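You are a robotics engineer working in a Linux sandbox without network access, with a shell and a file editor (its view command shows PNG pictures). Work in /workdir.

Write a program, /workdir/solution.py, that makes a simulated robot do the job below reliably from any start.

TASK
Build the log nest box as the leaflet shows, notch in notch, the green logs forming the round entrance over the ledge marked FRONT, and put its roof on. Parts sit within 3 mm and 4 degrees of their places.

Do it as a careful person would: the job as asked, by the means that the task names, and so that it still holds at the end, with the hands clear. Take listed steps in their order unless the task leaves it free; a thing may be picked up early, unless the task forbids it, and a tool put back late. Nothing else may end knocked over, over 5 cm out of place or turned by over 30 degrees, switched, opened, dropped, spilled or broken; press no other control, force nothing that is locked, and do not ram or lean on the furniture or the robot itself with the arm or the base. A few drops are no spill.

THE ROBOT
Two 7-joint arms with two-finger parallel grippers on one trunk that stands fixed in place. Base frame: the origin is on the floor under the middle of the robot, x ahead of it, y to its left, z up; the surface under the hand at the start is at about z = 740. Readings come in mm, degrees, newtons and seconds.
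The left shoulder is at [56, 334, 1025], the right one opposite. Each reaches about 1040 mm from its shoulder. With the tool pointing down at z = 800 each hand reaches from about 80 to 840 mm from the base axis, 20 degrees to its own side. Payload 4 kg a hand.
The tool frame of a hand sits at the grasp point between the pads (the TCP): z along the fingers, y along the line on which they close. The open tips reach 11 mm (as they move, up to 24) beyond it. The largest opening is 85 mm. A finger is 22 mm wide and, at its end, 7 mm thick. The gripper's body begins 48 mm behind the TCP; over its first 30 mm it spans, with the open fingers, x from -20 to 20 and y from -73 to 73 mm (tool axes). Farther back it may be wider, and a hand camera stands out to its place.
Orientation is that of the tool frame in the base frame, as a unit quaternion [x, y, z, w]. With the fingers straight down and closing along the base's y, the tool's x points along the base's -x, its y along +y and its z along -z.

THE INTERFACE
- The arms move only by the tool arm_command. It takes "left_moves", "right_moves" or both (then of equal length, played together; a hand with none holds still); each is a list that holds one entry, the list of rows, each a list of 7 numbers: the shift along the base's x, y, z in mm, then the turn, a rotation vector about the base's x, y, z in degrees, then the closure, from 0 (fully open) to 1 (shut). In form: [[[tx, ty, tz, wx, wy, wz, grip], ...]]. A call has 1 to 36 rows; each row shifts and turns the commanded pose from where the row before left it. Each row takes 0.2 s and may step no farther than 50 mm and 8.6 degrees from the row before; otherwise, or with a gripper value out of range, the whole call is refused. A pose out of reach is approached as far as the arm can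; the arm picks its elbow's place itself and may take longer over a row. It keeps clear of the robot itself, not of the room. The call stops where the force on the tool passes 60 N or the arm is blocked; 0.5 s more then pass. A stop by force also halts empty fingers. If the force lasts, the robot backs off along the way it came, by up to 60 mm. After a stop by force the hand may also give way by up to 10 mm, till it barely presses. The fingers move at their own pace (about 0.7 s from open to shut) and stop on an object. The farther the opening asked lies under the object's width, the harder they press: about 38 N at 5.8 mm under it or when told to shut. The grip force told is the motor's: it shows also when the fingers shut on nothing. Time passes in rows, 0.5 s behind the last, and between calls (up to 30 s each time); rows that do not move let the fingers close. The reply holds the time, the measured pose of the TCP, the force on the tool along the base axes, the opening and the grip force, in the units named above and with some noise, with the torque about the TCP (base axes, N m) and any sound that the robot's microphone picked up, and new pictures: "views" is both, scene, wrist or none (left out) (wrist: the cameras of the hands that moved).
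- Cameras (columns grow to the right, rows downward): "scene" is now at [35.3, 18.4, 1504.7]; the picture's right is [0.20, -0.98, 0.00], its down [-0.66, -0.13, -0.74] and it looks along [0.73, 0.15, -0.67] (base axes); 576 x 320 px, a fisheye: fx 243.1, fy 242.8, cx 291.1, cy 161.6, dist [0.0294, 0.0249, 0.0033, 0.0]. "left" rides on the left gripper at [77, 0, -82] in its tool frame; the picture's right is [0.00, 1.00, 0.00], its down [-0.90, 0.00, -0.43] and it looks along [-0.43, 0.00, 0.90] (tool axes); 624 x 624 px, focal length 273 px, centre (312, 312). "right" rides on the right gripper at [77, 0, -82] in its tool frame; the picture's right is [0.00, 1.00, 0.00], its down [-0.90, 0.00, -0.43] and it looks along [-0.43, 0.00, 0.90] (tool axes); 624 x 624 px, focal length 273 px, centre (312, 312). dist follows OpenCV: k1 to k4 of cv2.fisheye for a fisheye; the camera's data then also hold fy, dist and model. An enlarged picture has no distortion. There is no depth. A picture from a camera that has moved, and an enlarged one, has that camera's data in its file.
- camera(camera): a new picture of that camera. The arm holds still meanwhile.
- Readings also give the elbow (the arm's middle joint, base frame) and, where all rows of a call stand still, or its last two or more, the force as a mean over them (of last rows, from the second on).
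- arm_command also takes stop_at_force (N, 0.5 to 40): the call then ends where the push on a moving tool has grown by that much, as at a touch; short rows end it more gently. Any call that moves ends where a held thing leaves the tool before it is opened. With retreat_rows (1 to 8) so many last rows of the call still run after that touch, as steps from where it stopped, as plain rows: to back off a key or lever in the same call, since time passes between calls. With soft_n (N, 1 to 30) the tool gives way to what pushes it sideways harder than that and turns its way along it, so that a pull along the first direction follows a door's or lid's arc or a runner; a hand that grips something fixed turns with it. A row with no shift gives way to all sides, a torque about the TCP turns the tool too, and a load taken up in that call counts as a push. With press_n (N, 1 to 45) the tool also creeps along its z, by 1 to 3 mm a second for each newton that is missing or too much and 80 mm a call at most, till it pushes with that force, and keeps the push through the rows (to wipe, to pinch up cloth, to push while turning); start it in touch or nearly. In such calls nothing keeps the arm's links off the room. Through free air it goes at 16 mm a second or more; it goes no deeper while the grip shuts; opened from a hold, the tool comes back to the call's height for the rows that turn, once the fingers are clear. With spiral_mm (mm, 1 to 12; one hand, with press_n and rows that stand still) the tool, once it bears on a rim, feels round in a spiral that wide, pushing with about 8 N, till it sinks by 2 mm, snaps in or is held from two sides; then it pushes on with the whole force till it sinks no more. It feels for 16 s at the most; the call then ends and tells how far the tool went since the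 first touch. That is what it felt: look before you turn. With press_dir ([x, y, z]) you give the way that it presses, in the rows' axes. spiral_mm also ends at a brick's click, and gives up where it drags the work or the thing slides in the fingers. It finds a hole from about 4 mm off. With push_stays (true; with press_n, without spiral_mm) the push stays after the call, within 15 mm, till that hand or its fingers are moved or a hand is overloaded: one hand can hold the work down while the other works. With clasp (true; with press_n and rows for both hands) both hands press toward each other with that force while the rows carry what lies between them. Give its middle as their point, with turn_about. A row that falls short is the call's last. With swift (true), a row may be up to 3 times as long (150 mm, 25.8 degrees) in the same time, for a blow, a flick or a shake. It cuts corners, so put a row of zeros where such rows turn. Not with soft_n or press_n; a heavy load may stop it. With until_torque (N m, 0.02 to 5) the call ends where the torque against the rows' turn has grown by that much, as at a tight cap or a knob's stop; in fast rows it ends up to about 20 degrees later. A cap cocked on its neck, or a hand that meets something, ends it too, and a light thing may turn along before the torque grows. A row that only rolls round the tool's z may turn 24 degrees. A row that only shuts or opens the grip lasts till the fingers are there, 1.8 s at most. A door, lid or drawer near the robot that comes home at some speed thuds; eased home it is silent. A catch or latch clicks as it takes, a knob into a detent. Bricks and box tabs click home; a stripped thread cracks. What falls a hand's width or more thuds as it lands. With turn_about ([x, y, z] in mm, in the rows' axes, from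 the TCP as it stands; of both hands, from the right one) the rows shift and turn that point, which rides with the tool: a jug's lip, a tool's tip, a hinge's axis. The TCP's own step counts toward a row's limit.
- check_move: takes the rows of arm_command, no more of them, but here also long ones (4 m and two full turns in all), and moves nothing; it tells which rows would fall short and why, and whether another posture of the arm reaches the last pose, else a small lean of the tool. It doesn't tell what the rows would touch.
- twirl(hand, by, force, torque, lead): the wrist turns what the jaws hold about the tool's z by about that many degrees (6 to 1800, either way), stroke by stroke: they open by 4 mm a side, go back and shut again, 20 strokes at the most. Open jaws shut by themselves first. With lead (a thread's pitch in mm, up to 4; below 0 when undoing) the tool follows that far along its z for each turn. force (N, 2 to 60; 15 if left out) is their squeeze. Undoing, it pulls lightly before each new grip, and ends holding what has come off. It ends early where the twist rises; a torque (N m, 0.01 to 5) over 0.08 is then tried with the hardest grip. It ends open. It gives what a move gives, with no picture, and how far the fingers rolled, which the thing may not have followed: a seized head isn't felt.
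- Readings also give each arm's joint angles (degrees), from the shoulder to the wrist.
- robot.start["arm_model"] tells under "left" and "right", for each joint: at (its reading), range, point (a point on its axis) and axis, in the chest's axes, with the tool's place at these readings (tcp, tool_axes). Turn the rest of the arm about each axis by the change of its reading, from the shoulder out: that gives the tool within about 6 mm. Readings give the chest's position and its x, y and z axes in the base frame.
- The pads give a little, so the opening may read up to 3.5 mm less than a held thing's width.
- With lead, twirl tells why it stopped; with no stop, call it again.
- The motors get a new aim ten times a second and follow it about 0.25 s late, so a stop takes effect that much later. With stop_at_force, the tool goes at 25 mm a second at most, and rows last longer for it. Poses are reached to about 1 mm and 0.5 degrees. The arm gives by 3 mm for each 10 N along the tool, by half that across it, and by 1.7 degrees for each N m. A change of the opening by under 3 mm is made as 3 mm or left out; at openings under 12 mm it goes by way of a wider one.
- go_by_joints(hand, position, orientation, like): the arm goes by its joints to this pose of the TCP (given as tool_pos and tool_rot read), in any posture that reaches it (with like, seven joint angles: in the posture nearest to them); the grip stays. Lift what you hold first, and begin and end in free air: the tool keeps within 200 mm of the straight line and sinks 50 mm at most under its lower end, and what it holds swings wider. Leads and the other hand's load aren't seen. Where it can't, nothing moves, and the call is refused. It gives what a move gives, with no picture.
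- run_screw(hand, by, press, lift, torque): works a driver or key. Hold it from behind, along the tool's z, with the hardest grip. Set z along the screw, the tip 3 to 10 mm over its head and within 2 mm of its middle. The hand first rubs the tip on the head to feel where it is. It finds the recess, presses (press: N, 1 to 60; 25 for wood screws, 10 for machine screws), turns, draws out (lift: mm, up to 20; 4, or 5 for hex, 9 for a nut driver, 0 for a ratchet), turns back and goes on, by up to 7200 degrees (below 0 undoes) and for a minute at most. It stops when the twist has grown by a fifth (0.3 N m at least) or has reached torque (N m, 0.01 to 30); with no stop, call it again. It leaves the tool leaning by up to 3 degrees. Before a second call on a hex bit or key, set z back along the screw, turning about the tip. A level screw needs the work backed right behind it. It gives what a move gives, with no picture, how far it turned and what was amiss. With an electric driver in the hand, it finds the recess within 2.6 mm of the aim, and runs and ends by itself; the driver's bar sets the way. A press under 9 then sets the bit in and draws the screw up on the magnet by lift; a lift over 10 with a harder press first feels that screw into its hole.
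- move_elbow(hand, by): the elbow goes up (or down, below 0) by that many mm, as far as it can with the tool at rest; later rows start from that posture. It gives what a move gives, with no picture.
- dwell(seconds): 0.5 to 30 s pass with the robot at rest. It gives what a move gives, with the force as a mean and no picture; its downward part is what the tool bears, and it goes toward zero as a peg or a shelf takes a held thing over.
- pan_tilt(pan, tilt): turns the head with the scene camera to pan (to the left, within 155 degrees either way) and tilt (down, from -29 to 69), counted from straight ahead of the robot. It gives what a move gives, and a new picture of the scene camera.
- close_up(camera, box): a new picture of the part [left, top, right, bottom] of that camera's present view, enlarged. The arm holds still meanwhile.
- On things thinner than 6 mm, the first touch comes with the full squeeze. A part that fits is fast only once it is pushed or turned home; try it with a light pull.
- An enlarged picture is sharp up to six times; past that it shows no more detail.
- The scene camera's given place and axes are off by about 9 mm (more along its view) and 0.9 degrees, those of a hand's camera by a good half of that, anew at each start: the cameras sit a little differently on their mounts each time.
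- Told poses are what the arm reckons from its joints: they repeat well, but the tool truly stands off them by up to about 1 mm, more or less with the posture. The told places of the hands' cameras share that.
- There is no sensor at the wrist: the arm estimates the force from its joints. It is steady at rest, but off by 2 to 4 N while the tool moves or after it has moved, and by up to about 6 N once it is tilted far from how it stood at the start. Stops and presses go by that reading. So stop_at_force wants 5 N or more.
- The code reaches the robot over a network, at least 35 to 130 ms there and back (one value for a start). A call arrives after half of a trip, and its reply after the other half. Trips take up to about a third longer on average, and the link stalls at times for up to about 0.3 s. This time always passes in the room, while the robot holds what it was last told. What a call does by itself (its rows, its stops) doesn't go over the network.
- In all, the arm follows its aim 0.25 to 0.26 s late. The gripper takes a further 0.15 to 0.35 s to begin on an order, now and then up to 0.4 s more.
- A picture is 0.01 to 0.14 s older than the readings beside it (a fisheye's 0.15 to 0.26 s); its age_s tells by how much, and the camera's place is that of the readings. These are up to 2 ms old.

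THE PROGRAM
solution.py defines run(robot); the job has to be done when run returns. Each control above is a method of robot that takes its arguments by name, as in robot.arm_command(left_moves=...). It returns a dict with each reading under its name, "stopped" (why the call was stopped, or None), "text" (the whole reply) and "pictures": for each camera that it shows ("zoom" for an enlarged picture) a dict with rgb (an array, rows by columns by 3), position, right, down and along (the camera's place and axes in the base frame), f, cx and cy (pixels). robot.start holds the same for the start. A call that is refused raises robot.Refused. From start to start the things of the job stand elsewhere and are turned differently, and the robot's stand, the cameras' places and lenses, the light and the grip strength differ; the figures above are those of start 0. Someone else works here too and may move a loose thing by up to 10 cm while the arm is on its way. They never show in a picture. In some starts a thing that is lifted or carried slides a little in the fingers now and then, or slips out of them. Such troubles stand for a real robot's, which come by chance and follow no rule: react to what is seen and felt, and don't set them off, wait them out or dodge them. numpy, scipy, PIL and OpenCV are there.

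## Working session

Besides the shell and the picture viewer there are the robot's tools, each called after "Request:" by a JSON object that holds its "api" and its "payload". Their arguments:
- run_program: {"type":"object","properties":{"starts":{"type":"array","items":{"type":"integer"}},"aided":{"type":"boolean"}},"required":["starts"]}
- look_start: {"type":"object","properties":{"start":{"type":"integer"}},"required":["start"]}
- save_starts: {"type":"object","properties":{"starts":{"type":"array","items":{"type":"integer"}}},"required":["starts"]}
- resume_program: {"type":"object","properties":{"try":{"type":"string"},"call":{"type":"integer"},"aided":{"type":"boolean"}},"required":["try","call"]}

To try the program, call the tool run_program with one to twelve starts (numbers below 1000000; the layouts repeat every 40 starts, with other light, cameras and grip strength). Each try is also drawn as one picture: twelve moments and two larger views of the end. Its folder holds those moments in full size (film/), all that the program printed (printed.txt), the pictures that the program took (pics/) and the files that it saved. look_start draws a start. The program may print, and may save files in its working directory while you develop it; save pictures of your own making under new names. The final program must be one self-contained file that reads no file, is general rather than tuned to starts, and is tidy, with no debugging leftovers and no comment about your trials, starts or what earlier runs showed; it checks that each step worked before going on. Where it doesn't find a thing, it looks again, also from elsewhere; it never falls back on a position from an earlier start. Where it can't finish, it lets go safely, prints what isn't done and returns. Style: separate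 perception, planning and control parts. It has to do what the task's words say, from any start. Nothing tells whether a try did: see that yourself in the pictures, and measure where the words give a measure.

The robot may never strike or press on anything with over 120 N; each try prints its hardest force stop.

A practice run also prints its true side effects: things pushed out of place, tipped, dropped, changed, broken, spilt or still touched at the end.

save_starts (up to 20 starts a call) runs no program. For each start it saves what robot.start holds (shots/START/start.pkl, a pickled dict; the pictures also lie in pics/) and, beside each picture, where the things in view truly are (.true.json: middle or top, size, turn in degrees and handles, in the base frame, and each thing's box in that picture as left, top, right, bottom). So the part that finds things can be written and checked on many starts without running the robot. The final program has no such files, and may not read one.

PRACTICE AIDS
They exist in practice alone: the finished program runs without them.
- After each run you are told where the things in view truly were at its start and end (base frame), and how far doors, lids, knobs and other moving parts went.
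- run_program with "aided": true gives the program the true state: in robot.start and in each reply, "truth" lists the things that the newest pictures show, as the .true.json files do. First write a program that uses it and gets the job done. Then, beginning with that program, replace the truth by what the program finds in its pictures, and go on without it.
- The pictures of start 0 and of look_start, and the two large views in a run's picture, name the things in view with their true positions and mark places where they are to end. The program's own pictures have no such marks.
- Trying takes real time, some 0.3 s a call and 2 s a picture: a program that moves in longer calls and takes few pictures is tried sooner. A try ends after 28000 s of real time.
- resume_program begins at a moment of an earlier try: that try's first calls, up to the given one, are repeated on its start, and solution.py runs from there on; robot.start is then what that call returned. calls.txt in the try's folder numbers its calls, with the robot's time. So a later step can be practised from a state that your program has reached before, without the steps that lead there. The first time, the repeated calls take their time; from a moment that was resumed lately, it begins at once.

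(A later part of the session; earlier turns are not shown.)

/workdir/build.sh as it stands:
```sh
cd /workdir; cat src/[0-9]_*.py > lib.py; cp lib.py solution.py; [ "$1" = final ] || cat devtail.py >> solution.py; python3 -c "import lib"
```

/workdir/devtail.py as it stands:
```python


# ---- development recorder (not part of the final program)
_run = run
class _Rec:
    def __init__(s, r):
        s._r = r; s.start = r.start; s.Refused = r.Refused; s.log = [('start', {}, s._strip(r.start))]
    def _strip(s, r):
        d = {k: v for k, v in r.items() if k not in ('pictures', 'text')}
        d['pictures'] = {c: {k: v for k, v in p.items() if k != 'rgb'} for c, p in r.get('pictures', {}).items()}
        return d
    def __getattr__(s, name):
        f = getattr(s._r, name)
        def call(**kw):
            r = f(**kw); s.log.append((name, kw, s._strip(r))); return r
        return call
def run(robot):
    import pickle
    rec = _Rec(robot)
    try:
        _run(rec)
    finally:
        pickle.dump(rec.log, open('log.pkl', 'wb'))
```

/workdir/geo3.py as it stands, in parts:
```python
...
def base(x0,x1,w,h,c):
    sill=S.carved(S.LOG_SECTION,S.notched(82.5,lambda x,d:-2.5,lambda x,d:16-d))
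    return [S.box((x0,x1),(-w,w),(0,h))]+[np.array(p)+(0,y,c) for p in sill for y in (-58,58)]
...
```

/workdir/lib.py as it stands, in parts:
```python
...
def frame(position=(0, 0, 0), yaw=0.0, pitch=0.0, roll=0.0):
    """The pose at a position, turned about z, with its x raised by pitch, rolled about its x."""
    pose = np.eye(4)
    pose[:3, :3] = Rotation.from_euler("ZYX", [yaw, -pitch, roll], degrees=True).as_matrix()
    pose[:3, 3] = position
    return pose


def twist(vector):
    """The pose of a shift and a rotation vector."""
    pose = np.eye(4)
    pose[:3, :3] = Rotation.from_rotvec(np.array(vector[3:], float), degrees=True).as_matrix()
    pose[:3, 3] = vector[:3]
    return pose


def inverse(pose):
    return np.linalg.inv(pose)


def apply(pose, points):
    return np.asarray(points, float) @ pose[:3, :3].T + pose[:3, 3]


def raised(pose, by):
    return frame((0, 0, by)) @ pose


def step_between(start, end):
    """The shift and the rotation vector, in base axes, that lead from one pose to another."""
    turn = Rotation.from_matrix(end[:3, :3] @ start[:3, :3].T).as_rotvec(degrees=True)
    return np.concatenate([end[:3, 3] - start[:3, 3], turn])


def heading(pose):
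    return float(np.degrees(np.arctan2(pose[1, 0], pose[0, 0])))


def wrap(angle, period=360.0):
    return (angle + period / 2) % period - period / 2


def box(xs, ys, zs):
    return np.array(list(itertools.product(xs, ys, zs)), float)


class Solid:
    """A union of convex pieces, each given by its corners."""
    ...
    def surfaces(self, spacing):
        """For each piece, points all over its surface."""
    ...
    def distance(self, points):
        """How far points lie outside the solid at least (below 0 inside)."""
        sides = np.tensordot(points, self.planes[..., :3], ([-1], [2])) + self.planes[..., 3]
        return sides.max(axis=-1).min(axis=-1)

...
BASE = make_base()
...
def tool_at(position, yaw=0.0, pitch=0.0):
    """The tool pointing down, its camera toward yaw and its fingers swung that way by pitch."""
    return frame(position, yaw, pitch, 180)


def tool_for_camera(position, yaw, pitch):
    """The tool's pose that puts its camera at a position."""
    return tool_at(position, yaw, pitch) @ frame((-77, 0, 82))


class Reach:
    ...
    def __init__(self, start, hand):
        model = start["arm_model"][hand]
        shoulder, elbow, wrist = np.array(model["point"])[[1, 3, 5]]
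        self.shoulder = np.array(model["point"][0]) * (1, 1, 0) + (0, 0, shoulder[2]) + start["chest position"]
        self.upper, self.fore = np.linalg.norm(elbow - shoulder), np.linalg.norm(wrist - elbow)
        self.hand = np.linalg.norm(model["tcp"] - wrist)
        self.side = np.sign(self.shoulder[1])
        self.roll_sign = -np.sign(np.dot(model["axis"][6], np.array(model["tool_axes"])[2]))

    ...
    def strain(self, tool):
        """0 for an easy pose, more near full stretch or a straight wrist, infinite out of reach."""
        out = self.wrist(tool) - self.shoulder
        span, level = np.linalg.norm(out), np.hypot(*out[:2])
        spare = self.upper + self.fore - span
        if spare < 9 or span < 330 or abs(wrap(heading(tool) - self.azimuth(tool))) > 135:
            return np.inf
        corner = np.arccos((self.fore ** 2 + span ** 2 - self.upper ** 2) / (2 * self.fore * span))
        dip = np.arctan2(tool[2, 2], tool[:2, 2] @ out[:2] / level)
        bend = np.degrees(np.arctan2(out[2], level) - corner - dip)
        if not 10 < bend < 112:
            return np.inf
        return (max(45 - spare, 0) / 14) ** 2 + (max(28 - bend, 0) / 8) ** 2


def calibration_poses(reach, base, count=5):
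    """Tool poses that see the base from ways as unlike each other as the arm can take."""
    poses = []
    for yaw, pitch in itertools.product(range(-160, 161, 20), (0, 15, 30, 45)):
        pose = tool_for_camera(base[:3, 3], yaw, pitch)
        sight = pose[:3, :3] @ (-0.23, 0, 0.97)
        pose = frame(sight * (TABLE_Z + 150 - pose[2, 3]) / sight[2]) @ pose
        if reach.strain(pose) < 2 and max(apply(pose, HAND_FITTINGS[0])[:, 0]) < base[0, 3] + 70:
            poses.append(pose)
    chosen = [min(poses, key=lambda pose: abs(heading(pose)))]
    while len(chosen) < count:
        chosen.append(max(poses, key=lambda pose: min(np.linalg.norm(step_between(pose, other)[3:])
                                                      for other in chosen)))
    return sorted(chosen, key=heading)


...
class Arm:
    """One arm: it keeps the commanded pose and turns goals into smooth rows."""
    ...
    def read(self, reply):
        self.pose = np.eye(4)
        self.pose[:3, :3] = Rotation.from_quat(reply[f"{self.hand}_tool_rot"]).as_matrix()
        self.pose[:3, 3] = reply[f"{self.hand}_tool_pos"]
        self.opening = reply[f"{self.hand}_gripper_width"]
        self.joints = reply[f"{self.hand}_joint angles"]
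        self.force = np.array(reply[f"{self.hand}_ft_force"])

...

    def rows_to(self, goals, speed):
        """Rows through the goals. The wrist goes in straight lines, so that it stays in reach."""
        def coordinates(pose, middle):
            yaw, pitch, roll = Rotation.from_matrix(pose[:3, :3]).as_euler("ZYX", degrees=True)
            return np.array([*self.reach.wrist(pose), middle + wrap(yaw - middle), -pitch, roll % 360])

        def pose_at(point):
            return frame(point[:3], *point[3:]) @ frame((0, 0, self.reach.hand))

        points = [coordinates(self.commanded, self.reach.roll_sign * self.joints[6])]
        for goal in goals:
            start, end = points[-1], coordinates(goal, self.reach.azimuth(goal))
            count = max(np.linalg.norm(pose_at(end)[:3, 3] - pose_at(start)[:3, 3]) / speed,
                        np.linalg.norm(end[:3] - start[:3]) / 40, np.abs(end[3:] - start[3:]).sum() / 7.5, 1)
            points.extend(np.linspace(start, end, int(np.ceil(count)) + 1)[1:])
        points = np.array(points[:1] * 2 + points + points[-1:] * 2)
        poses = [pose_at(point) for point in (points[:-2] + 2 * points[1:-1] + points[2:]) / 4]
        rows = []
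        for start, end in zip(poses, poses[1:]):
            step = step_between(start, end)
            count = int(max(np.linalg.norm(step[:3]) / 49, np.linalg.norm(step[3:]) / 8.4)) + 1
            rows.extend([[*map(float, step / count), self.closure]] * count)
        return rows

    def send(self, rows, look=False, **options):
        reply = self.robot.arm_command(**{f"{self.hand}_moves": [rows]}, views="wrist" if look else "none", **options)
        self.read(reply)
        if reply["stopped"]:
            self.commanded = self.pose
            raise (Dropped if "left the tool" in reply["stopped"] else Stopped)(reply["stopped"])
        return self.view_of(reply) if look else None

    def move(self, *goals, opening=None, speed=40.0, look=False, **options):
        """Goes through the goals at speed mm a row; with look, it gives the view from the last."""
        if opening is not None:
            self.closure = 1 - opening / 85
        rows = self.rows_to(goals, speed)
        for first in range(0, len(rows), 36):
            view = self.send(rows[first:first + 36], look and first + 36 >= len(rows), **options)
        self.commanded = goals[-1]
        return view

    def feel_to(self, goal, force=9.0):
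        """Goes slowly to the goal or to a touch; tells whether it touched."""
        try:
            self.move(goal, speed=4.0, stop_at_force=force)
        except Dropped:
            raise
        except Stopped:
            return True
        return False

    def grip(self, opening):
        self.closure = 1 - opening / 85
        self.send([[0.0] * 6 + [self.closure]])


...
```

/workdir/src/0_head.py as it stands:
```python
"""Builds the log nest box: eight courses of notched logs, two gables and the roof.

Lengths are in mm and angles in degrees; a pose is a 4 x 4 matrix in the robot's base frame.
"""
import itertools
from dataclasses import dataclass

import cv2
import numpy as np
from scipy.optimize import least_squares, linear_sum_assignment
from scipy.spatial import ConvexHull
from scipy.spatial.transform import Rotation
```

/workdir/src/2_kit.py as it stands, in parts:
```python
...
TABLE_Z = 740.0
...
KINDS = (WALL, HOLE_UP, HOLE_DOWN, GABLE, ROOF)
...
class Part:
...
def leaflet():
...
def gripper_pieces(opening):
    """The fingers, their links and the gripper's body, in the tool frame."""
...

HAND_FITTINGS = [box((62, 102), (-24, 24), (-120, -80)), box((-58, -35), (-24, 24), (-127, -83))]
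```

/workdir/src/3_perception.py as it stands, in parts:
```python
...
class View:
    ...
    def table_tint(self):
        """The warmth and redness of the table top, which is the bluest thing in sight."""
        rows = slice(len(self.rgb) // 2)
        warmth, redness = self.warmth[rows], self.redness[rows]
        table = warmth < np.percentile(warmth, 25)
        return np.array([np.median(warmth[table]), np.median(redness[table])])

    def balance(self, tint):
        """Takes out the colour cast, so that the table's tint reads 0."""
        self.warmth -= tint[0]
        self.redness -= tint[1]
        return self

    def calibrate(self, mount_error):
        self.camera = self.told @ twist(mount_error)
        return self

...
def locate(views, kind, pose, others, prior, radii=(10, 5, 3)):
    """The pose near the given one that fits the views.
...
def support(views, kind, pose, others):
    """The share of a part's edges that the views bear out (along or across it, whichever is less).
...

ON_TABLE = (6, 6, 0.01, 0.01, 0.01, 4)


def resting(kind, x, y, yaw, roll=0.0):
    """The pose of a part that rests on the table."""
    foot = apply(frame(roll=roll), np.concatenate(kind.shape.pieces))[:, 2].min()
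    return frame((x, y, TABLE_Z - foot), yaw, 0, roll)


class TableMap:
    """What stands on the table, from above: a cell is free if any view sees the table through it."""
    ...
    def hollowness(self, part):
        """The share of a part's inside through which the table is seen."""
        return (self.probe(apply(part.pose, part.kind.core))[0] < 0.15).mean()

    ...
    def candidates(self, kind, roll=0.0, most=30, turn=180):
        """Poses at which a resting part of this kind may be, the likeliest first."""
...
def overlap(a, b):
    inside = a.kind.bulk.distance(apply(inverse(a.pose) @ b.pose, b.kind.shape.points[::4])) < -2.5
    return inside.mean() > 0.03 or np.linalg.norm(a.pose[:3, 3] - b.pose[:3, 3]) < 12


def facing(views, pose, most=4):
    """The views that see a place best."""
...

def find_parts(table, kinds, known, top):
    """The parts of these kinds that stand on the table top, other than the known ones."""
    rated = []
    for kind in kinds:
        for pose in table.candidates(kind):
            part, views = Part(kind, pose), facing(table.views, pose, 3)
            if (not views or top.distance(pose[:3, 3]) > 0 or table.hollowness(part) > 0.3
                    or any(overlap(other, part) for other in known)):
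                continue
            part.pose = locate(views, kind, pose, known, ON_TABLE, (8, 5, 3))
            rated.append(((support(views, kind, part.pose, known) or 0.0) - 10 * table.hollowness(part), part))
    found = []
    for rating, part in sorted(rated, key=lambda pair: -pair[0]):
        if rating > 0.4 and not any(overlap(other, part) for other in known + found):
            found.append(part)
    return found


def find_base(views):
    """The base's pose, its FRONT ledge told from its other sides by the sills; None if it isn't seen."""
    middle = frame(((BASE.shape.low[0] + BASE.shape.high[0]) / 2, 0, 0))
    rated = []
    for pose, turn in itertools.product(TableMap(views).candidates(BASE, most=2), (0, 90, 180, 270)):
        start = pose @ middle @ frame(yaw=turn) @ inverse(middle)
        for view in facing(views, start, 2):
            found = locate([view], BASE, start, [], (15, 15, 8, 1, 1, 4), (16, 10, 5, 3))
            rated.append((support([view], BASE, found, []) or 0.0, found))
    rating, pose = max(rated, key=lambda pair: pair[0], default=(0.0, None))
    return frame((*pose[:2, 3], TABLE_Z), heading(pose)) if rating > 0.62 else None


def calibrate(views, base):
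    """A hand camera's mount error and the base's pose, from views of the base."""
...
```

```bash
cd /workdir; python3 - <<'E'
s=open('src/3_perception.py').read()
a=s.index('def find_parts');b=s.index('def find_base')
s=s[:a]+'''def find_parts(table, wanted, known, top):
    """The parts that stand on the table top, other than the known ones; wanted counts them by kind."""
    rated = []
    for kind in wanted:
        for pose in table.candidates(kind):
            part, views = Part(kind, pose), facing(table.views, pose, 3)
            if (not views or top.distance(pose[:3, 3]) > 0 or table.hollowness(part) > 0.2
                    or any(overlap(other, part) for other in known)):
                continue
            part.pose = locate(views, kind, pose, known, ON_TABLE, (8, 5, 3))
            rated.append(((support(views, kind, part.pose, known) or 0.0) - 10 * table.hollowness(part), part))
    found = []
    for rating, part in sorted(rated, key=lambda pair: -pair[0]):
        lacking = sum(other.kind is part.kind for other in found) < wanted[part.kind]
        if rating > 0.4 and lacking and not any(overlap(other, part) for other in known + found):
            found.append(part)
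    return found


'''+s[b:]
open('src/3_perception.py','w').write(s)
s=open('src/0_head.py').read()
s=s.replace("import itertools\nfrom dataclasses","import functools\nimport itertools\nfrom collections import Counter\nfrom dataclasses")
open('src/0_head.py','w').write(s)
s=open('src/2_kit.py').read()
s=s.replace('''HAND_FITTINGS = [box((62, 102), (-24, 24), (-120, -80)), box((-58, -35), (-24, 24), (-127, -83))]
''','''HAND_FITTINGS = [box((62, 102), (-24, 24), (-120, -80)), box((-58, -35), (-24, 24), (-127, -83))]
WRIST = box((-46, 46), (-46, 46), (-360, -200))


@functools.cache
def hand_skin(opening):
    """Points all over the hand and the wrist, in the tool frame."""
    pieces = gripper_pieces(opening)
    return np.concatenate(Solid(pieces[2:]).surfaces(6.0) + Solid(pieces[:2] + HAND_FITTINGS).surfaces(12.0)
                          + Solid([WRIST]).surfaces(25.0))

''')
open('src/2_kit.py','w').write(s)
E
cat > src/4_planning.py <<'E'
# ======================================================================================
# Planning
# ======================================================================================

OPENINGS = (36, 31, 27)     # of the fingers round a part, the roomiest first
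PITCHES = (0, 10, 20, 30, 38, 45, 52, 60)
LEANS = (0, -3, 3, -6, 6)   # of a part about its length as it is set in, to gain reach
PAD = 14.0                  # from the TCP to the middle of the pads' ends
BERTH = 14.0                # the room that travelling keeps
BEHIND = 140.0              # the hands cross the table no farther behind the box's axis than this
RELAY_COST = 14.0


def tool_at(position, yaw=0.0, pitch=0.0):
    """The tool pointing down, its camera toward yaw and its fingers swung that way by pitch."""
    return frame(position, yaw, pitch, 180)


def tool_for_camera(position, yaw, pitch):
    """The tool's pose that puts its camera at a position."""
    return tool_at(position, yaw, pitch) @ frame((-77, 0, 82))


def carried(poses, points):
    """Points as each of several poses places them."""
    return points @ np.swapaxes(poses[..., :3, :3], -1, -2) + poses[..., None, :3, 3]


class Reach:
    """How comfortably an arm gets its tool to poses, with the elbow up."""

    def __init__(self, start, hand):
        model = start["arm_model"][hand]
        shoulder, elbow, wrist = np.array(model["point"])[[1, 3, 5]]
        self.shoulder = np.array(model["point"][0]) * (1, 1, 0) + (0, 0, shoulder[2]) + start["chest position"]
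        self.upper, self.fore = np.linalg.norm(elbow - shoulder), np.linalg.norm(wrist - elbow)
        self.hand = np.linalg.norm(model["tcp"] - wrist)
        self.side = np.sign(self.shoulder[1])
        self.roll_sign = -np.sign(np.dot(model["axis"][6], np.array(model["tool_axes"])[2]))

    def wrist(self, tool):
        return tool[..., :3, 3] - self.hand * tool[..., :3, 2]

    def azimuth(self, tool):
        out = self.wrist(tool) - self.shoulder
        return np.degrees(np.arctan2(out[..., 1], out[..., 0]))

    def posture(self, tool):
        """The reach to spare, the wrist's downward bend and the hand's roll."""
        out = self.wrist(tool) - self.shoulder
        span, level = np.linalg.norm(out, axis=-1), np.linalg.norm(out[..., :2], axis=-1)
        corner = np.arccos(np.clip((self.fore ** 2 + span ** 2 - self.upper ** 2) / (2 * self.fore * span), -1, 1))
        dip = np.arctan2(tool[..., 2, 2], (tool[..., :2, 2] * out[..., :2]).sum(axis=-1) / level)
        roll = wrap(np.degrees(np.arctan2(tool[..., 1, 0], tool[..., 0, 0])) - self.azimuth(tool))
        return self.upper + self.fore - span, np.degrees(np.arctan2(out[..., 2], level) - corner - dip), roll

    def strain(self, tool):
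        """0 for an easy pose, more near full stretch or a straight wrist, infinite out of reach."""
        spare, bend, roll = self.posture(tool)
        strain = ((45 - spare).clip(0) / 14) ** 2 + ((28 - bend).clip(0) / 8) ** 2 + (roll / 150) ** 2
        return np.where((9 < spare) & (spare < 405) & (10 < bend) & (bend < 112) & (abs(roll) < 135), strain, np.inf)

    def eased(self, tool):
        """The pose, drawn in where it is too far and pitched less where the wrist would be straight."""
        for _ in range(30):
            spare, bend, _ = self.posture(tool)
            if spare < 8:
                inward = (self.shoulder - self.wrist(tool)) * (1, 1, 0)
                tool = frame(4 * inward / np.linalg.norm(inward)) @ tool
            elif (bend < 10 or spare > 405) and tool[2, 0] > 0:
                tool = tool @ frame(pitch=3)
            else:
                break
        return tool

    def angles(self, tool):
        """The tool's yaw, counted on as the wrist's range allows, and its pitch and roll."""
        yaw, pitch, roll = Rotation.from_matrix(tool[:3, :3]).as_euler("ZYX", degrees=True)
        return np.array([self.azimuth(tool) + wrap(yaw - self.azimuth(tool)), -pitch, roll % 360])


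class Skyline:
    """How high the table and some parts rise, mm by mm, with the parts grown by a margin."""

    def __init__(self, parts, margin):
        pieces = [apply(part.pose, piece) for part in parts for piece in part.kind.bulk.pieces]
        corners = np.concatenate(pieces)[:, :2]
        self.origin = np.floor(corners.min(axis=0) - margin - 3)
        self.heights = np.full(np.int32(corners.max(axis=0) + margin + 4 - self.origin), TABLE_Z + margin)
        for piece in pieces:
            low = np.int32(piece[:, :2].min(axis=0) - margin - self.origin)
            high = np.int32(piece[:, :2].max(axis=0) + margin + 2 - self.origin)
            window = slice(low[0], high[0]), slice(low[1], high[1])
            cells = np.moveaxis(np.mgrid[window], 0, -1) + self.origin
            outline, faces = ConvexHull(piece[:, :2]).equations, ConvexHull(piece).equations
            faces = faces[faces[:, 2] > 0.02]
            top = ((margin - faces[:, 3] - cells @ faces[:, :2].T) / faces[:, 2]).min(axis=-1)
            inside = (cells @ outline[:, :2].T + outline[:, 2]).max(axis=-1) <= margin
            self.heights[window] = np.maximum(self.heights[window], top.clip(max=piece[:, 2].max() + margin) * inside)

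    def headroom(self, poses, points):
        """How far the points could sink from each pose; below 0, how far they have to rise."""
        points = carried(poses, points)
        cells = np.rint(points[..., :2] - self.origin).astype(int).clip(0, np.array(self.heights.shape) - 1)
        return (points[..., 2] - self.heights[cells[..., 0], cells[..., 1]]).min(axis=-1)


def hovering(tool, points, skyline):
    """The pose straight above the given one at which the points just clear the skyline."""
    return raised(tool, max(-skyline.headroom(tool, points), 0))


def route(reach, start, goal, points, skyline, back_limit, floor=TABLE_Z):
    """Poses from start to goal along which the points clear the skyline and the floor."""
    def line(a, b):
        ends = [np.concatenate([tool[:3, 3], reach.angles(tool)]) for tool in (a, b)]
        span = np.abs(ends[1] - ends[0])
        count = int(max(np.linalg.norm(span[:2]) / 12, span[3:].max() / 4)) + 2
        return [frame(point[:3], *point[3:]) for point in np.linspace(*ends, count)]

    def in_front(tool):
        return frame((min(back_limit - apply(tool, points)[:, 0].max(), 0), 0, 0)) @ tool

    crossing = line(start, goal)
    if len(crossing) > 4:
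        crossing = [in_front(tool) for tool in line(in_front(start), in_front(goal))]
    poses = np.array(line(start, crossing[0]) + crossing + line(crossing[-1], goal))
    for _ in range(2):
        lowest = carried(poses, points)[..., 2].min(axis=1)
        heights = poses[:, 2, 3] + np.maximum(-skyline.headroom(poses, points), floor - lowest).clip(0)
        heights = np.minimum(np.maximum.accumulate(heights), np.maximum.accumulate(heights[::-1])[::-1])
        gone = np.cumsum(np.linalg.norm(np.diff(poses[:, :2, 3], axis=0, prepend=poses[:1, :2, 3]), axis=1))
        poses[:, 2, 3] = (heights - 0.8 * np.abs(gone - gone[:, None])).max(axis=1)
        poses = np.array([reach.eased(tool) for tool in poses])
    return [*poses, goal]


def calibration_poses(reach, base, count=5):
    """Tool poses that see the base from ways as unlike each other as the arm can take."""
    poses = []
    for yaw, pitch in itertools.product(range(-160, 161, 20), (0, 15, 30, 45)):
        pose = tool_for_camera(base[:3, 3], yaw, pitch)
        sight = pose[:3, :3] @ (-0.23, 0, 0.97)
        pose = frame(sight * (TABLE_Z + 150 - pose[2, 3]) / sight[2]) @ pose
        if reach.strain(pose) < 2.5 and max(apply(pose, HAND_FITTINGS[0])[:, 0]) < base[0, 3] + BEHIND / 2:
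            poses.append(pose)
    chosen = [min(poses, key=lambda pose: abs(heading(pose)))]
    while len(chosen) < count:
        chosen.append(max(poses, key=lambda pose: min(np.linalg.norm(step_between(pose, other)[3:])
                                                      for other in chosen)))
    return sorted(chosen, key=heading)


def survey_poses(reach, round_=0):
    """Tool poses that look over an arm's side of the table; each round looks from other places."""
    shift, yaw = ((0, 0), (-45, -25), (55, 25))[round_ % 3]
    places = ((580, 460), (750, 400), (750, 190), (580, 260), (580, 50))
    return [tool_for_camera((x - abs(shift), reach.side * (y + shift), TABLE_Z + 360), reach.side * yaw, 15)
            for x, y in places]


@functools.cache
def holds(kind):
    """The tool's poses on a part, in the part's frame, and how awkward each is."""
    poses, costs = [], []
    for offset, pitch in itertools.product(kind.offsets, PITCHES):
        z = kind.tip_z + 10 * np.cos(np.radians(pitch)) + 11 * np.sin(np.radians(pitch))
        poses.append(tool_at((offset, 0, z), 0, pitch) @ frame((0, 0, -PAD)))
        costs.append(((pitch - 15) / 28) ** 2 + (offset / 30) ** 2)
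    return np.array(poses), np.array(costs)


def stances(pose, leans=(0,)):
    """A part's pose both ways round, with each lean about the floor of its notches."""
    seat = frame((0, 0, -8.5))
    return np.array([pose @ frame(yaw=yaw) @ seat @ frame(roll=lean) @ inverse(seat)
                     for yaw in (0, 180) for lean in leans])


class Access:
    """What it costs each hand, with each hold, to take a part from a pose or to leave it there."""

    def __init__(self, reaches, kind, pose, skylines, leans=(0,)):
        self.stances = stances(pose, leans)
        self.tools = self.stances[:, None] @ holds(kind)[0]
        above = raised(self.tools, kind.drop_in + BERTH + 2)
        strain = np.array([np.maximum(reach.strain(self.tools), reach.strain(above)) for reach in reaches])
        self.openings = np.zeros(self.tools.shape[:2])
        for opening in OPENINGS:
            untried = np.isfinite(strain).any(axis=0) & (self.openings == 0)
            clear = [skyline.headroom(self.tools[untried], hand_skin(opening)) >= 0 for skyline in skylines]
            self.openings[untried] = opening * np.all(clear, axis=0)
        tightness = np.where(self.openings > 0, ((OPENINGS[0] - self.openings) / 5) ** 2, np.inf)
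        self.by_stance = strain + tightness + (np.tile(leans, 2)[:, None] / 2.2) ** 2
        self.costs = self.by_stance.min(axis=1) + holds(kind)[1] / 2

    def stance(self, hand, hold):
        return self.by_stance[hand, :, hold].argmin()


@dataclass
class Transfer:
    """One pick and place: of a loose part, by a hand, to a slot or (slot None) to a spot on the table."""
    part: Part
    hand: str
    stance: np.ndarray      # the part's pose, the way round that the hold refers to
    hold: np.ndarray
    opening: float
    goal: np.ndarray
    slot: Slot | None


class Planner:
    """Chooses which part goes to which slot, and how."""

    def __init__(self, reaches, base, top):
        self.hands, self.reaches = list(reaches), list(reaches.values())
        self.base, self.top, self.slots = base, top, leaflet()
        self.finished = [base] + [Part(slot.kind, base.pose @ slot.pose) for slot in self.slots]
        self.after_step = {slot.step: Skyline(self.finished[:index + 2], 5.0)
                           for index, slot in enumerate(self.slots[:-1])}
        self.after_step[self.slots[-1].step] = self.after_step[self.slots[-2].step]
        self.placing = {slot: Access(self.reaches, slot.kind, self.finished[index + 1].pose,
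                                     [Skyline(self.finished[:index + 2], 1.0)], LEANS)
                        for index, slot in enumerate(self.slots)}

    def picking(self, part, skylines):
        return Access(self.reaches, part.kind, part.pose, skylines)

    def transfer(self, part, picking, placing, slot):
        costs = picking.costs + placing.costs
        hand, hold = np.unravel_index(costs.argmin(), costs.shape)
        stance = picking.stance(hand, hold)
        return Transfer(part, self.hands[hand], picking.stances[stance], holds(part.kind)[0][hold],
                        picking.openings[stance, hold], placing.stances[placing.stance(hand, hold)], slot)

    def next_transfer(self, loose, built):
        """The next pick and place toward filling the first empty slot; None if there is no way."""
        slots = self.slots[len(built) - 1:]
        present = Skyline(built + loose, 1.0)
        now = {part: self.picking(part, [present]) for part in loose}

        @functools.cache
        def later(part, step):
            near = np.linalg.norm(part.pose[:2, 3] - self.base.pose[:2, 3]) < 340
            return self.picking(part, [self.after_step[step]]) if near or step == 2 else later(part, 2)

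        costs = np.full((len(loose), len(slots)), 1e4)
        for (i, part), (j, slot) in itertools.product(enumerate(loose), enumerate(slots)):
            if part.kind is slot.kind:
                picks, places = (later(part, slot.step) if j else now[part]).costs, self.placing[slot].costs
                relayed = RELAY_COST + places.min() + min(picks.min(), RELAY_COST if j else 1e3)
                crowding = np.exp(-np.linalg.norm(part.pose[:2, 3] - self.base.pose[:2, 3]) / 300)
                costs[i, j] = min((picks + places).min(), relayed, 1e3) + 0.1 * j * crowding
        pairs = {slots[j]: loose[i] for i, j in zip(*linear_sum_assignment(costs)) if costs[i, j] < 1e4}
        for slot, part in pairs.items():
            if slot is not slots[0] and np.isinf(later(part, slots[0].step).costs).all():
                if rescue := self.relay(part, now[part], slot, loose, built):
                    return rescue
        if slots[0] not in pairs:
            return None
        part, placing = pairs[slots[0]], self.placing[slots[0]]
        direct = (now[part].costs + placing.costs).min()
        if direct > RELAY_COST + placing.costs.min() + now[part].costs.min() or np.isinf(direct):
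            if relay := self.relay(part, now[part], slots[0], loose, built):
                return relay
        return self.transfer(part, now[part], placing, slots[0]) if np.isfinite(direct) else None

    def free_spots(self, kind, others):
        """Poses on the table at which a part would have room all round, even beside the finished box."""
        skyline = Skyline(self.finished + others, 24.0)
        grid = itertools.product(np.arange(-240, BEHIND, 30), np.arange(-570, 571, 30), range(-90, 90, 30))
        spots = np.array([resting(kind, *apply(self.base.pose, (x, y, 0))[:2], yaw) for x, y, yaw in grid])
        corners = carried(spots, kind.bulk.pieces[0])
        spots = spots[(self.top.distance(corners).max(axis=1) < -25)
                      & (corners[..., 0].max(axis=1) < self.base.pose[0, 3] + BEHIND)]
        return [spot for spot in spots if skyline.headroom(spot, kind.skin) > -24.5]

    def relay(self, part, picking, slot, loose, built):
        """A transfer to a spot on the table from which the part can go on to its slot, if there is one."""
        others = [other for other in loose if other is not part]
        skylines = [Skyline(built + others, 3.0), self.after_step[slot.step]]

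        def cost(access):
            return (picking.costs + access.costs).min() + (access.costs + self.placing[slot].costs).min()

        def rough_cost(spot):
            return cost(Access(self.reaches, part.kind, spot, [])) + np.linalg.norm(spot[:2, 3] - part.pose[:2, 3]) / 300

        spots = sorted(self.free_spots(part.kind, others), key=rough_cost)[:40]
        best = min((Access(self.reaches, part.kind, spot, skylines) for spot in spots), key=cost, default=None)
        return self.transfer(part, picking, best, None) if best and np.isfinite(cost(best)) else None


E
sh build.sh; cat > t8.py <<'E'
from dev import *; import lib as S, time,sys
P=pickle.load(open('parts007.pkl','rb'));st0=pickle.load(open('shots/0/start.pkl','rb'))
R={h:S.Reach(st0,h) for h in ('left','right')}
top=S.Solid([S.box((420,1030),(-600,600),(0,1480))])
for st in map(int,sys.argv[1:]):
    loose=[S.Part(S.KINDS[k],p) for k,p in P[st][0]];base=S.Part(S.BASE,P[st][1]);t=time.time()
    pl=S.Planner(R,base,top);built=[base];print(st,base.pose[:2,3],'%.1fs'%(time.time()-t),'min place',[round(float(pl.placing[s].costs.min()),1) for s in pl.slots])
    while len(built)<20:
        t=time.time();T=pl.next_transfer(loose,built)
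        if T is None: print('NONE');break
        a,b=T.stance@T.hold,T.goal@T.hold;r=R[T.hand]
        print('%-32s %s from %s yaw %4.0f p %2.0f off %3.0f op %d -> yaw %4.0f roll %3.0f strain %.1f %.1f  %.1fs'%(T.slot.name if T.slot else 'RELAY '+str(T.goal[:2,3].round()),T.hand[0],T.part.pose[:2,3].round(),*r.angles(a)[:2],(T.hold@S.frame((0,0,14)))[0,3],T.opening,r.angles(b)[0],r.angles(b)[2]-180,r.strain(a),r.strain(b),time.time()-t))
        if T.slot: loose.remove(T.part);built.append(pl.finished[len(built)])
        else: T.part.pose=T.goal
E
python3 t8.py 43 44
```

```text
43 [716.27   0.19] 1.0s min place [4.3, 0.2, 0.0, 0.0, 4.4, 0.2, 0.0, 0.0, 4.7, 0.5, 0.0, 0.0, 5.1, 0.5, 0.0, 0.0, 6.0, 0.2, 0.2]
step 2, back wall log            r from [586. 201.] yaw   -2 p 38 off -14 op 36 -> yaw   92 roll  -4 strain 0.2 2.3  0.4s
step 2, front wall log           l from [770. 143.] yaw  -15 p 10 off   0 op 36 -> yaw  -90 roll   0 strain 0.0 0.2  0.3s
step 3, left wall log            l from [591. 152.] yaw    1 p 10 off   0 op 36 -> yaw    0 roll   0 strain 0.0 0.0  0.3s
step 3, right wall log           l from [781. 206.] yaw   -1 p 20 off   0 op 36 -> yaw    0 roll   0 strain 0.0 0.1  0.2s
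step 4, back wall log            l from [ 577. -266.] yaw   -0 p 45 off -14 op 36 -> yaw  -93 roll   4 strain 0.2 1.7  0.2s
step 4, front wall log           l from [787. 258.] yaw   -3 p 10 off   0 op 36 -> yaw  -90 roll   0 strain 0.0 0.2  0.2s
step 5, left wall log            l from [584. 366.] yaw    1 p 10 off   0 op 36 -> yaw    0 roll   0 strain 0.1 0.0  0.2s
step 5, right wall log           l from [783. 310.] yaw    2 p 20 off   0 op 36 -> yaw    0 roll   0 strain 0.0 0.1  0.1s
step 6, back wall log            r from [580. 272.] yaw    1 p 45 off -14 op 31 -> yaw   93 roll  -4 strain 0.2 2.1  0.1s
step 6, front green log, hole up r from [ 642. -149.] yaw   -2 p 10 off -24 op 36 -> yaw   90 roll   0 strain 0.0 0.2  0.1s
step 7, left wall log            l from [561. 425.] yaw   -7 p 10 off   0 op 36 -> yaw    0 roll   0 strain 0.2 0.0  0.1s
step 7, right wall log           l from [773. 363.] yaw    3 p 20 off   0 op 36 -> yaw    0 roll   0 strain 0.0 0.1  0.1s
step 8, back wall log            r from [587. 312.] yaw   -0 p 52 off -14 op 36 -> yaw   94 roll  -5 strain 0.3 2.0  0.1s
step 8, front green log, hole down r from [ 591. -210.] yaw  -12 p 10 off -24 op 36 -> yaw   90 roll   0 strain 0.0 0.2  0.1s
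step 9, left wall log            l from [819. 439.] yaw  -10 p 20 off   0 op 36 -> yaw    0 roll   0 strain 0.0 0.0  0.1s
step 9, right wall log           r from [ 588. -318.] yaw   11 p 10 off   0 op 36 -> yaw    0 roll   0 strain 0.1 0.0  0.0s
RELAY [ 567. -300.]              r from [ 588. -396.] yaw   12 p 10 off   0 op 36 -> yaw    0 roll   0 strain 0.0 0.1  1.4s
step 10, back gable              l from [ 567. -300.] yaw    0 p 60 off   0 op 36 -> yaw  -95 roll   6 strain 0.3 2.2  0.0s
step 10, front gable             r from [ 658. -525.] yaw   16 p 20 off   0 op 36 -> yaw   90 roll   0 strain 0.1 0.2  0.0s
step 11, roof                    r from [ 789. -311.] yaw   -0 p 30 off  12 op 36 -> yaw    0 roll   0 strain 0.3 0.0  0.0s
44 [665.23 100.09] 1.1s min place [0.3, 0.2, 0.0, 0.0, 0.3, 0.2, 0.0, 0.0, 0.3, 0.5, 0.0, 0.0, 0.5, 0.5, 0.0, 0.0, 0.7, 0.2, 0.0]
step 2, back wall log            l from [734. 250.] yaw   10 p 20 off   0 op 36 -> yaw  -90 roll  -0 strain 0.0 0.3  0.4s
step 2, front wall log           l from [547. 259.] yaw   -6 p  0 off   0 op 36 -> yaw  -90 roll   0 strain 0.0 0.2  0.3s
step 3, left wall log            l from [734. 312.] yaw    0 p 10 off   0 op 36 -> yaw   -0 roll   0 strain 0.0 0.0  0.3s
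step 3, right wall log           l from [714. 365.] yaw   -2 p 10 off   0 op 36 -> yaw   -0 roll   0 strain 0.0 0.0  0.2s
step 4, back wall log            l from [744. 416.] yaw    5 p 20 off   0 op 36 -> yaw  -90 roll  -0 strain 0.0 0.3  0.2s
step 4, front wall log           l from [523. 317.] yaw   -2 p  0 off   0 op 36 -> yaw  -90 roll   0 strain 0.0 0.2  0.2s
step 5, left wall log            l from [ 512. -168.] yaw    2 p 10 off   0 op 36 -> yaw   -0 roll   0 strain 0.1 0.0  0.1s
step 5, right wall log           l from [517. 362.] yaw    4 p  0 off   0 op 36 -> yaw   -0 roll   0 strain 0.0 0.0  0.1s
step 6, back wall log            l from [ 520. -228.] yaw    3 p 20 off   0 op 36 -> yaw  -90 roll  -0 strain 0.2 0.3  0.1s
step 6, front green log, hole up r from [534. -53.] yaw   -6 p 10 off -24 op 36 -> yaw   90 roll   0 strain 0.1 0.1  0.1s
step 7, left wall log            l from [543. 421.] yaw   -1 p  0 off   0 op 36 -> yaw   -0 roll   0 strain 0.0 0.0  0.1s
step 7, right wall log           l from [726. 466.] yaw   -2 p 10 off   0 op 36 -> yaw   -0 roll   0 strain 0.0 0.0  0.1s
step 8, back wall log            l from [860. 515.] yaw   -2 p 30 off   0 op 36 -> yaw  -90 roll  -0 strain 0.0 0.3  0.1s
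step 8, front green log, hole down l from [ 535. -107.] yaw   -1 p 10 off  24 op 36 -> yaw  -90 roll  -0 strain 0.1 0.2  0.1s
step 9, left wall log            l from [534. 465.] yaw   -2 p  0 off   0 op 36 -> yaw   -0 roll   0 strain 0.0 0.0  0.1s
step 9, right wall log           l from [545. 548.] yaw   -9 p 10 off   0 op 36 -> yaw   -0 roll   0 strain 0.1 0.0  0.1s
step 10, back gable              l from [ 571. -377.] yaw  -69 p 38 off   0 op 36 -> yaw  -90 roll  -0 strain 0.0 0.3  0.1s
step 10, front gable             r from [ 682. -367.] yaw  -62 p 20 off   0 op 36 -> yaw   90 roll   0 strain 0.2 0.2  0.0s
step 11, roof                    r from [ 759. -151.] yaw   16 p 30 off   0 op 36 -> yaw   -0 roll   0 strain 0.8 0.1  0.0s
```

```bash
cd /workdir; python3 - <<'E'
s=open('src/5_control.py').read()
a=s.index('    def rows_to');b=s.index('    def send')
s=s[:a]+'''    def rows_to(self, goals, speed):
        """Rows that ease along straight lines through the goals, at speed mm a row."""
        poses = np.array([self.commanded, *goals])
        points = np.array([[*pose[:3, 3], *self.reach.angles(pose)] for pose in poses])
        rolled = self.reach.azimuth(self.commanded) + self.reach.roll_sign * self.joints[6]
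        points[0, 3] = rolled + wrap(points[0, 3] - rolled)
        steps, wrist_steps = np.diff(points, axis=0), np.diff(self.reach.wrist(poses), axis=0)
        lengths = np.max([np.linalg.norm(steps[:, :3], axis=1) / speed, np.linalg.norm(wrist_steps, axis=1) / 42,
                          np.abs(steps[:, 3:]).sum(axis=1) / 7.5], axis=0)
        times = np.cumsum([0, *(lengths + 1e-6)])
        ticks = np.linspace(0, times[-1], int(times[-1]) + 2)
        ticks = np.convolve(np.pad(ticks, 2, mode="edge"), (0.25, 0.5, 0.25), "valid")
        path = [frame(p[:3], *p[3:]) for p in np.transpose([np.interp(ticks, times, c) for c in points.T])]
        return [[*map(float, step_between(a, b)), self.closure] for a, b in zip(path, path[1:])]

'''+s[b:]
s=s.replace('''    def feel_to(self, goal, force=9.0):
        """Goes slowly to the goal or to a touch; tells whether it touched."""
        try:
            self.move(goal, speed=4.0, stop_at_force=force)''','''    def feel_to(self, *goals, force=10.0):
        """Goes slowly through the goals, or to a touch; tells whether it touched."""
        try:
            self.move(*goals, speed=4.5, stop_at_force=force)''')
s=s.replace("speed=40.0","speed=36.0")
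open('src/5_control.py','w').write(s)
s=open('src/3_perception.py').read()
s=s.replace("ON_TABLE = (6, 6, 0.01, 0.01, 0.01, 4)\n","ON_TABLE = (6, 6, 0.01, 0.01, 0.01, 4)\nIN_HAND = (4, 0.5, 3, 0.5, 3, 0.5)\nIN_BOX = (2, 2, 2, 2, 2, 2)\n")
open('src/3_perception.py','w').write(s)
E
cat > src/6_job.py <<'E'
# ======================================================================================
# The job
# ======================================================================================

OVER_ALL = TABLE_Z + 105    # an empty hand travels above the tallest loose part


class GiveUp(Exception):
    """The job can't be finished."""


def trace(*words):  # dev
    print(*[np.round(w, 1) if isinstance(w, np.ndarray) else round(float(w), 2) if isinstance(w, (float, np.floating)) else w for w in words])  # dev


def deviation(nominal, pose):
    """The shift and turn of a pose from a nominal one, in the nominal one's axes."""
    return step_between(np.eye(4), inverse(nominal) @ pose)


class Builder:
    """Builds the box; it keeps what is known of the loose parts and of the box so far."""

    def __init__(self, robot):
        self.arms = {hand: Arm(robot, hand) for hand in ("left", "right")}
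        self.loose, self.built = [], []
        self.bases = {}         # the base's pose as each arm reckons it
        self.working = None     # the arm that is out over the table
        self.planner = None

    # ---- getting about

    def park(self, arm):
        rest = tool_at((450, arm.reach.side * 420, TABLE_Z + 290))
        if self.built:
            self.travel(arm, rest)
        else:
            arm.move(rest)
        self.working = None

    def take_turn(self, arm):
        if self.working not in (None, arm):
            self.park(self.working)
        self.working = arm

    def travel(self, arm, goal, load=None, floor=OVER_ALL, **options):
        """Goes to the goal clear of everything known; load is the points of what the hand holds."""
        self.take_turn(arm)
        points = hand_skin(OPENINGS[0]) if load is None else np.concatenate([hand_skin(20), load])
        path = route(arm.reach, arm.commanded, goal, points, Skyline(self.built + self.loose, BERTH),
                     self.built[0].pose[0, 3] + BEHIND, floor if load is None else TABLE_Z)
        return arm.move(*path, **options)

    # ---- finding things

    def get_bearings(self):
        """Finds the base, calibrates the hand cameras on it and finds the parts."""
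        for arm in self.arms.values():
            self.park(arm)
        views = []
        for hand, arm in self.arms.items():
            self.take_turn(arm)
            wide = [arm.move(pose, look=True) for pose in survey_poses(arm.reach)]
            arm.tint = np.median([view.table_tint() for view in wide], axis=0)
            base = find_base([view.balance(arm.tint) for view in wide])
            if base is None:
                raise GiveUp("the base was not found")
            self.built = [Part(BASE, base)]
            close = [self.travel(arm, pose, look=True) for pose in calibration_poses(arm.reach, base)]
            arm.mount_error, base = calibrate(close + facing(wide, base, 2), base)
            self.bases[hand] = frame((*base[:2, 3], TABLE_Z), heading(base))
            views += [view.calibrate(arm.mount_error) for view in wide + close]
            trace(hand, arm.mount_error, base[:3, 3], heading(base))  # dev
        self.built = [Part(BASE, self.bases["left"])]
        table = TableMap(views)
        self.planner = Planner({hand: arm.reach for hand, arm in self.arms.items()}, self.built[0], table.top())
        self.add_found(table)

    def missing(self):
        needed = Counter(slot.kind for slot in self.planner.slots[len(self.built) - 1:])
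        return needed - Counter(part.kind for part in self.loose)

    def add_found(self, table):
        found = find_parts(table, self.missing(), self.built + self.loose, self.planner.top)
        trace("found", *[f"{p.kind.name} {p.pose[:2, 3].round()} {heading(p.pose):.0f};" for p in found if self.loose], "missing", {k.name: n - sum(p.kind is k for p in found) for k, n in self.missing().items() if n > sum(p.kind is k for p in found)})  # dev
        self.loose += found

    def others(self, part):
        return [other for other in self.built + self.loose if other is not part
                and np.linalg.norm(other.pose[:2, 3] - part.pose[:2, 3]) < 260]

    def confirm(self, part, views):
        """Refines a loose part's pose; tells whether it is there (None if the views don't show its place)."""
        others = self.others(part)
        pose = locate(views, part.kind, part.pose, others, ON_TABLE)
        rating = support(views, part.kind, pose, others)
        self.last = rating, deviation(part.pose, pose)[[0, 1, 5]]  # dev
        if rating is None:
            return None
        if rating > 0.42:
            part.pose = pose
        return rating > 0.42

    def search(self, arm, round_):
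        """Looks over an arm's side of the table again, for parts that have moved or are missing."""
        views = [self.travel(arm, pose, look=True) for pose in survey_poses(arm.reach, round_)]
        for part in list(self.loose):
            near = [view for view in facing(views, part.pose, 3)
                    if np.linalg.norm(view.camera[:2, 3] - part.pose[:2, 3]) < 260]
            if len(near) > 1 and self.confirm(part, near) is False:
                trace("gone", part.kind.name, part.pose[:2, 3], *self.last)  # dev
                self.loose.remove(part)
        self.add_found(TableMap(views))

    def search_for_missing(self, near):
        """Searches, first on the side of a point, until nothing is missing."""
        arms = sorted(self.arms.values(), key=lambda arm: -arm.reach.side * near[1])
        for round_, arm in itertools.product(range(2), arms):
            if self.missing():
                self.search(arm, round_)

    # ---- handling parts

    def pick(self, transfer):
        """Takes the part; tells whether it is in the hand."""
        arm, part = self.arms[transfer.hand], transfer.part
        planned, way = part.pose, inverse(part.pose) @ transfer.stance @ transfer.hold
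        skyline, skin = Skyline(self.built + self.loose, BERTH), hand_skin(transfer.opening)
        low = hovering(planned @ way, skin, skyline)
        high = arm.reach.eased(raised(low, max(OVER_ALL - apply(low, skin)[:, 2].min(), 0)))
        for goal, floor in ((high, OVER_ALL), (low, TABLE_Z)):
            view = self.travel(arm, goal, floor=floor, opening=transfer.opening, look=True)
            there = self.confirm(part, [view])
            trace("  look", *self.last)  # dev
            if not there:
                self.loose.remove(part)
                self.search_for_missing(planned[:3, 3])
                return False
            if np.abs(deviation(planned, part.pose)).max() > 5:
                return False
        tool = part.pose @ way
        above = raised(tool, low[2, 3] - tool[2, 3])
        touched = arm.feel_to(above, tool)
        if not touched:
            arm.grip(0)
        trace("  grip", touched, arm.opening, deviation(tool, arm.pose), arm.force)  # dev
        if touched or abs(arm.opening - part.kind.width) > 2.5:
            arm.grip(max(transfer.opening, arm.opening + 8))
            arm.move(above, speed=15)
            return False
        self.loose.remove(part)
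        transfer.hold = inverse(part.pose @ way @ inverse(transfer.hold)) @ arm.pose
        load = apply(inverse(transfer.hold), part.kind.skin)
        arm.move(hovering(tool, load, Skyline(self.built + self.loose, 4.0)), speed=14)
        return True

    def place(self, transfer):
        """Sets the held part in its slot or on its spot; tells whether it rests there."""
        arm, kind = self.arms[transfer.hand], transfer.part.kind
        goal, hold = transfer.goal, transfer.hold
        if transfer.slot:
            goal = self.bases[transfer.hand] @ inverse(self.built[0].pose) @ goal
        load = apply(inverse(hold), kind.skin)
        hover = hovering(goal @ hold, load, Skyline(self.built + self.loose, BERTH))
        view = self.travel(arm, hover, load, look=True)
        expected = arm.pose @ inverse(hold)
        seen = locate([view], kind, expected, [], IN_HAND, (14, 8, 4, 3))
        trace("  hover", deviation(hover, arm.pose), "in hand", deviation(expected, seen), support([view], kind, seen, []), np.round(arm.joints))  # dev
        slid = deviation(expected, seen) * (1, 0, 1, 0, 1, 0)
        if np.abs(slid).max() > 2:
            hold = inverse(twist(slid)) @ hold
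        tool = goal @ hold
        above = raised(tool, hover[2, 3] - tool[2, 3])
        for along, across in ((0, 0), (2.5, 0), (-2.5, 0), (0, 3), (0, -3), (5, 0), (-5, 0)):
            aim = goal @ frame((along, across, 0)) @ hold
            touched = arm.feel_to(raised(aim, min(above[2, 3], arm.pose[2, 3] + 6) - aim[2, 3]), raised(aim, -1.5))
            trace("  set", touched, deviation(goal, arm.pose @ inverse(hold)), arm.force)  # dev
            if arm.pose[2, 3] < aim[2, 3] + 3:
                break
            arm.move(raised(arm.commanded, 6), speed=8)
        else:
            raise GiveUp("a part doesn't go in")
        arm.grip(OPENINGS[0])
        view = arm.move(arm.reach.eased(raised(arm.commanded, 45)), speed=20, look=True)
        nominal = frame(goal[:3, 3], heading(goal))
        if transfer.slot:
            nominal = self.bases[transfer.hand] @ transfer.slot.pose
            seen = locate([view], kind, nominal, [], IN_BOX, (8, 4, 3))
            trace("  check", deviation(nominal, seen), support([view], kind, seen, []))  # dev
            self.built.append(self.planner.finished[len(self.built)])
        else:
            self.loose.append(Part(kind, nominal))
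        return True

    def fill_next_slot(self):
        count = len(self.built)
        for _ in range(8):
            transfer = self.planner.next_transfer(self.loose, self.built)
            if transfer is None:
                raise GiveUp("no part within reach")
            trace(transfer.slot.name if transfer.slot else "relay", transfer.hand, transfer.part.pose[:2, 3], self.arms[transfer.hand].reach.angles(transfer.stance @ transfer.hold), transfer.opening)  # dev
            arm = self.arms[transfer.hand]
            try:
                if self.pick(transfer):
                    self.place(transfer)
            except Dropped:
                trace("DROPPED at", arm.pose[:3, 3])  # dev
                if transfer.part in self.loose:
                    self.loose.remove(transfer.part)
                arm.grip(OPENINGS[0])
                self.search_for_missing(arm.pose[:3, 3])
            if len(self.built) > count:
                return
        raise GiveUp("too many attempts")

    def build(self):
        self.get_bearings()
        self.search_for_missing((0, 1))
        while len(self.built) <= len(self.planner.slots):
            self.fill_next_slot()
        self.park(self.working)


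def run(robot):
    builder = Builder(robot)
    try:
        builder.build()
    except (GiveUp, Stopped) as reason:
        print("Not finished:", reason)
E
cat > build.sh <<'E'
cd /workdir; cat src/[0-9]_*.py > lib.py
if [ "$1" = final ]; then python3 strip.py; else cat lib.py devtail.py > solution.py; fi
python3 -c "import lib"
E
cat > devtail.py <<'E'


# ---- development recorder (not part of the final program)
_run = run
class _Rec:
    def __init__(s, r):
        s._r = r; s.start = r.start; s.Refused = r.Refused; s.log = [('start', {}, s._strip(r.start))]
    def _strip(s, r):
        d = {k: v for k, v in r.items() if k not in ('pictures', 'text')}
        d['pictures'] = {c: {k: v for k, v in p.items() if k != 'rgb'} for c, p in r.get('pictures', {}).items()}
        return d
    def __getattr__(s, name):
        f = getattr(s._r, name)
        def call(**kw):
            r = f(**kw); s.log.append((name, kw, s._strip(r))); return r
        return call
def run(robot):
    import pickle
    global trace
    rec = _Rec(robot); out = open('trace.txt', 'w'); np.set_printoptions(suppress=True, linewidth=200)
    def trace(*words):
        print(len(rec.log) - 1, *[np.round(w, 1) if isinstance(w, np.ndarray) else round(float(w), 2) if isinstance(w, (float, np.floating)) else w for w in words], file=out, flush=True)
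    try:
        _run(rec)
    finally:
        pickle.dump(rec.log, open('log.pkl', 'wb'))
E
sh build.sh
```

```text
(no output)
```

Request:
{"api": "run_program", "payload": {"starts": [44]}}

```text
start 44: the program ran to its end; ended at 484 s after 203 calls; force stops 0; side effects: none; picture: runs/008_start44/film.png
truly, at the start (base frame, mm): wall log middle [547.0, 260.0, 756.0], turned -6.0 degrees; wall log middle [523.0, 317.0, 756.0], turned -2.0 degrees; wall log middle [517.0, 362.0, 756.0], turned 4.0 degrees; wall log middle [543.0, 421.0, 756.0], turned -1.0 degrees; wall log middle [533.0, 466.0, 756.0], turned -2.0 degrees; wall log middle [544.0, 550.0, 756.0], turned -9.0 degrees; wall log middle [734.0, 250.0, 756.0], turned 10.0 degrees; wall log middle [734.0, 312.0, 756.0], turned 0.0 degrees; entrance log middle [534.0, -54.0, 756.0], turned -6.0 degrees; wall log middle [714.0, 365.0, 756.0], turned -2.0 degrees; wall log middle [744.0, 417.0, 756.0], turned 5.0 degrees; wall log middle [726.0, 466.0, 756.0], turned -2.0 degrees; entrance log middle [535.0, -107.0, 756.0], turned -1.0 degrees; wall log middle [860.0, 516.0, 756.0], turned -2.0 degrees; wall log middle [512.0, -168.0, 756.0], turned 2.0 degrees; wall log middle [520.0, -229.0, 756.0], turned 4.0 degrees
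truly, at the end (base frame, mm): wall log middle [608.0, 100.0, 772.0], turned -90.0 degrees; wall log middle [608.0, 99.0, 805.0], turned -90.0 degrees; wall log middle [666.0, 40.0, 821.0], turned 0.0 degrees; wall log middle [666.0, 156.0, 854.0], turned 0.0 degrees; wall log middle [666.0, 157.0, 886.0], turned 0.0 degrees; wall log middle [666.0, 41.0, 886.0], turned 0.0 degrees; wall log middle [666.0, 157.0, 789.0], turned 0.0 degrees; entrance log middle [608.0, 98.0, 837.0], turned 90.0 degrees; wall log middle [666.0, 41.0, 789.0], turned 0.0 degrees; wall log middle [665.0, 40.0, 854.0], turned 0.0 degrees; entrance log middle [608.0, 99.0, 870.0], turned -91.0 degrees; wall log middle [667.0, 156.0, 821.0], turned 0.0 degrees; gable middle [608.0, 99.0, 922.0], turned 90.0 degrees; gable middle [724.0, 99.0, 922.0], turned -90.0 degrees; nest box roof middle [666.0, 99.0, 940.0], turned -90.0 degrees
```

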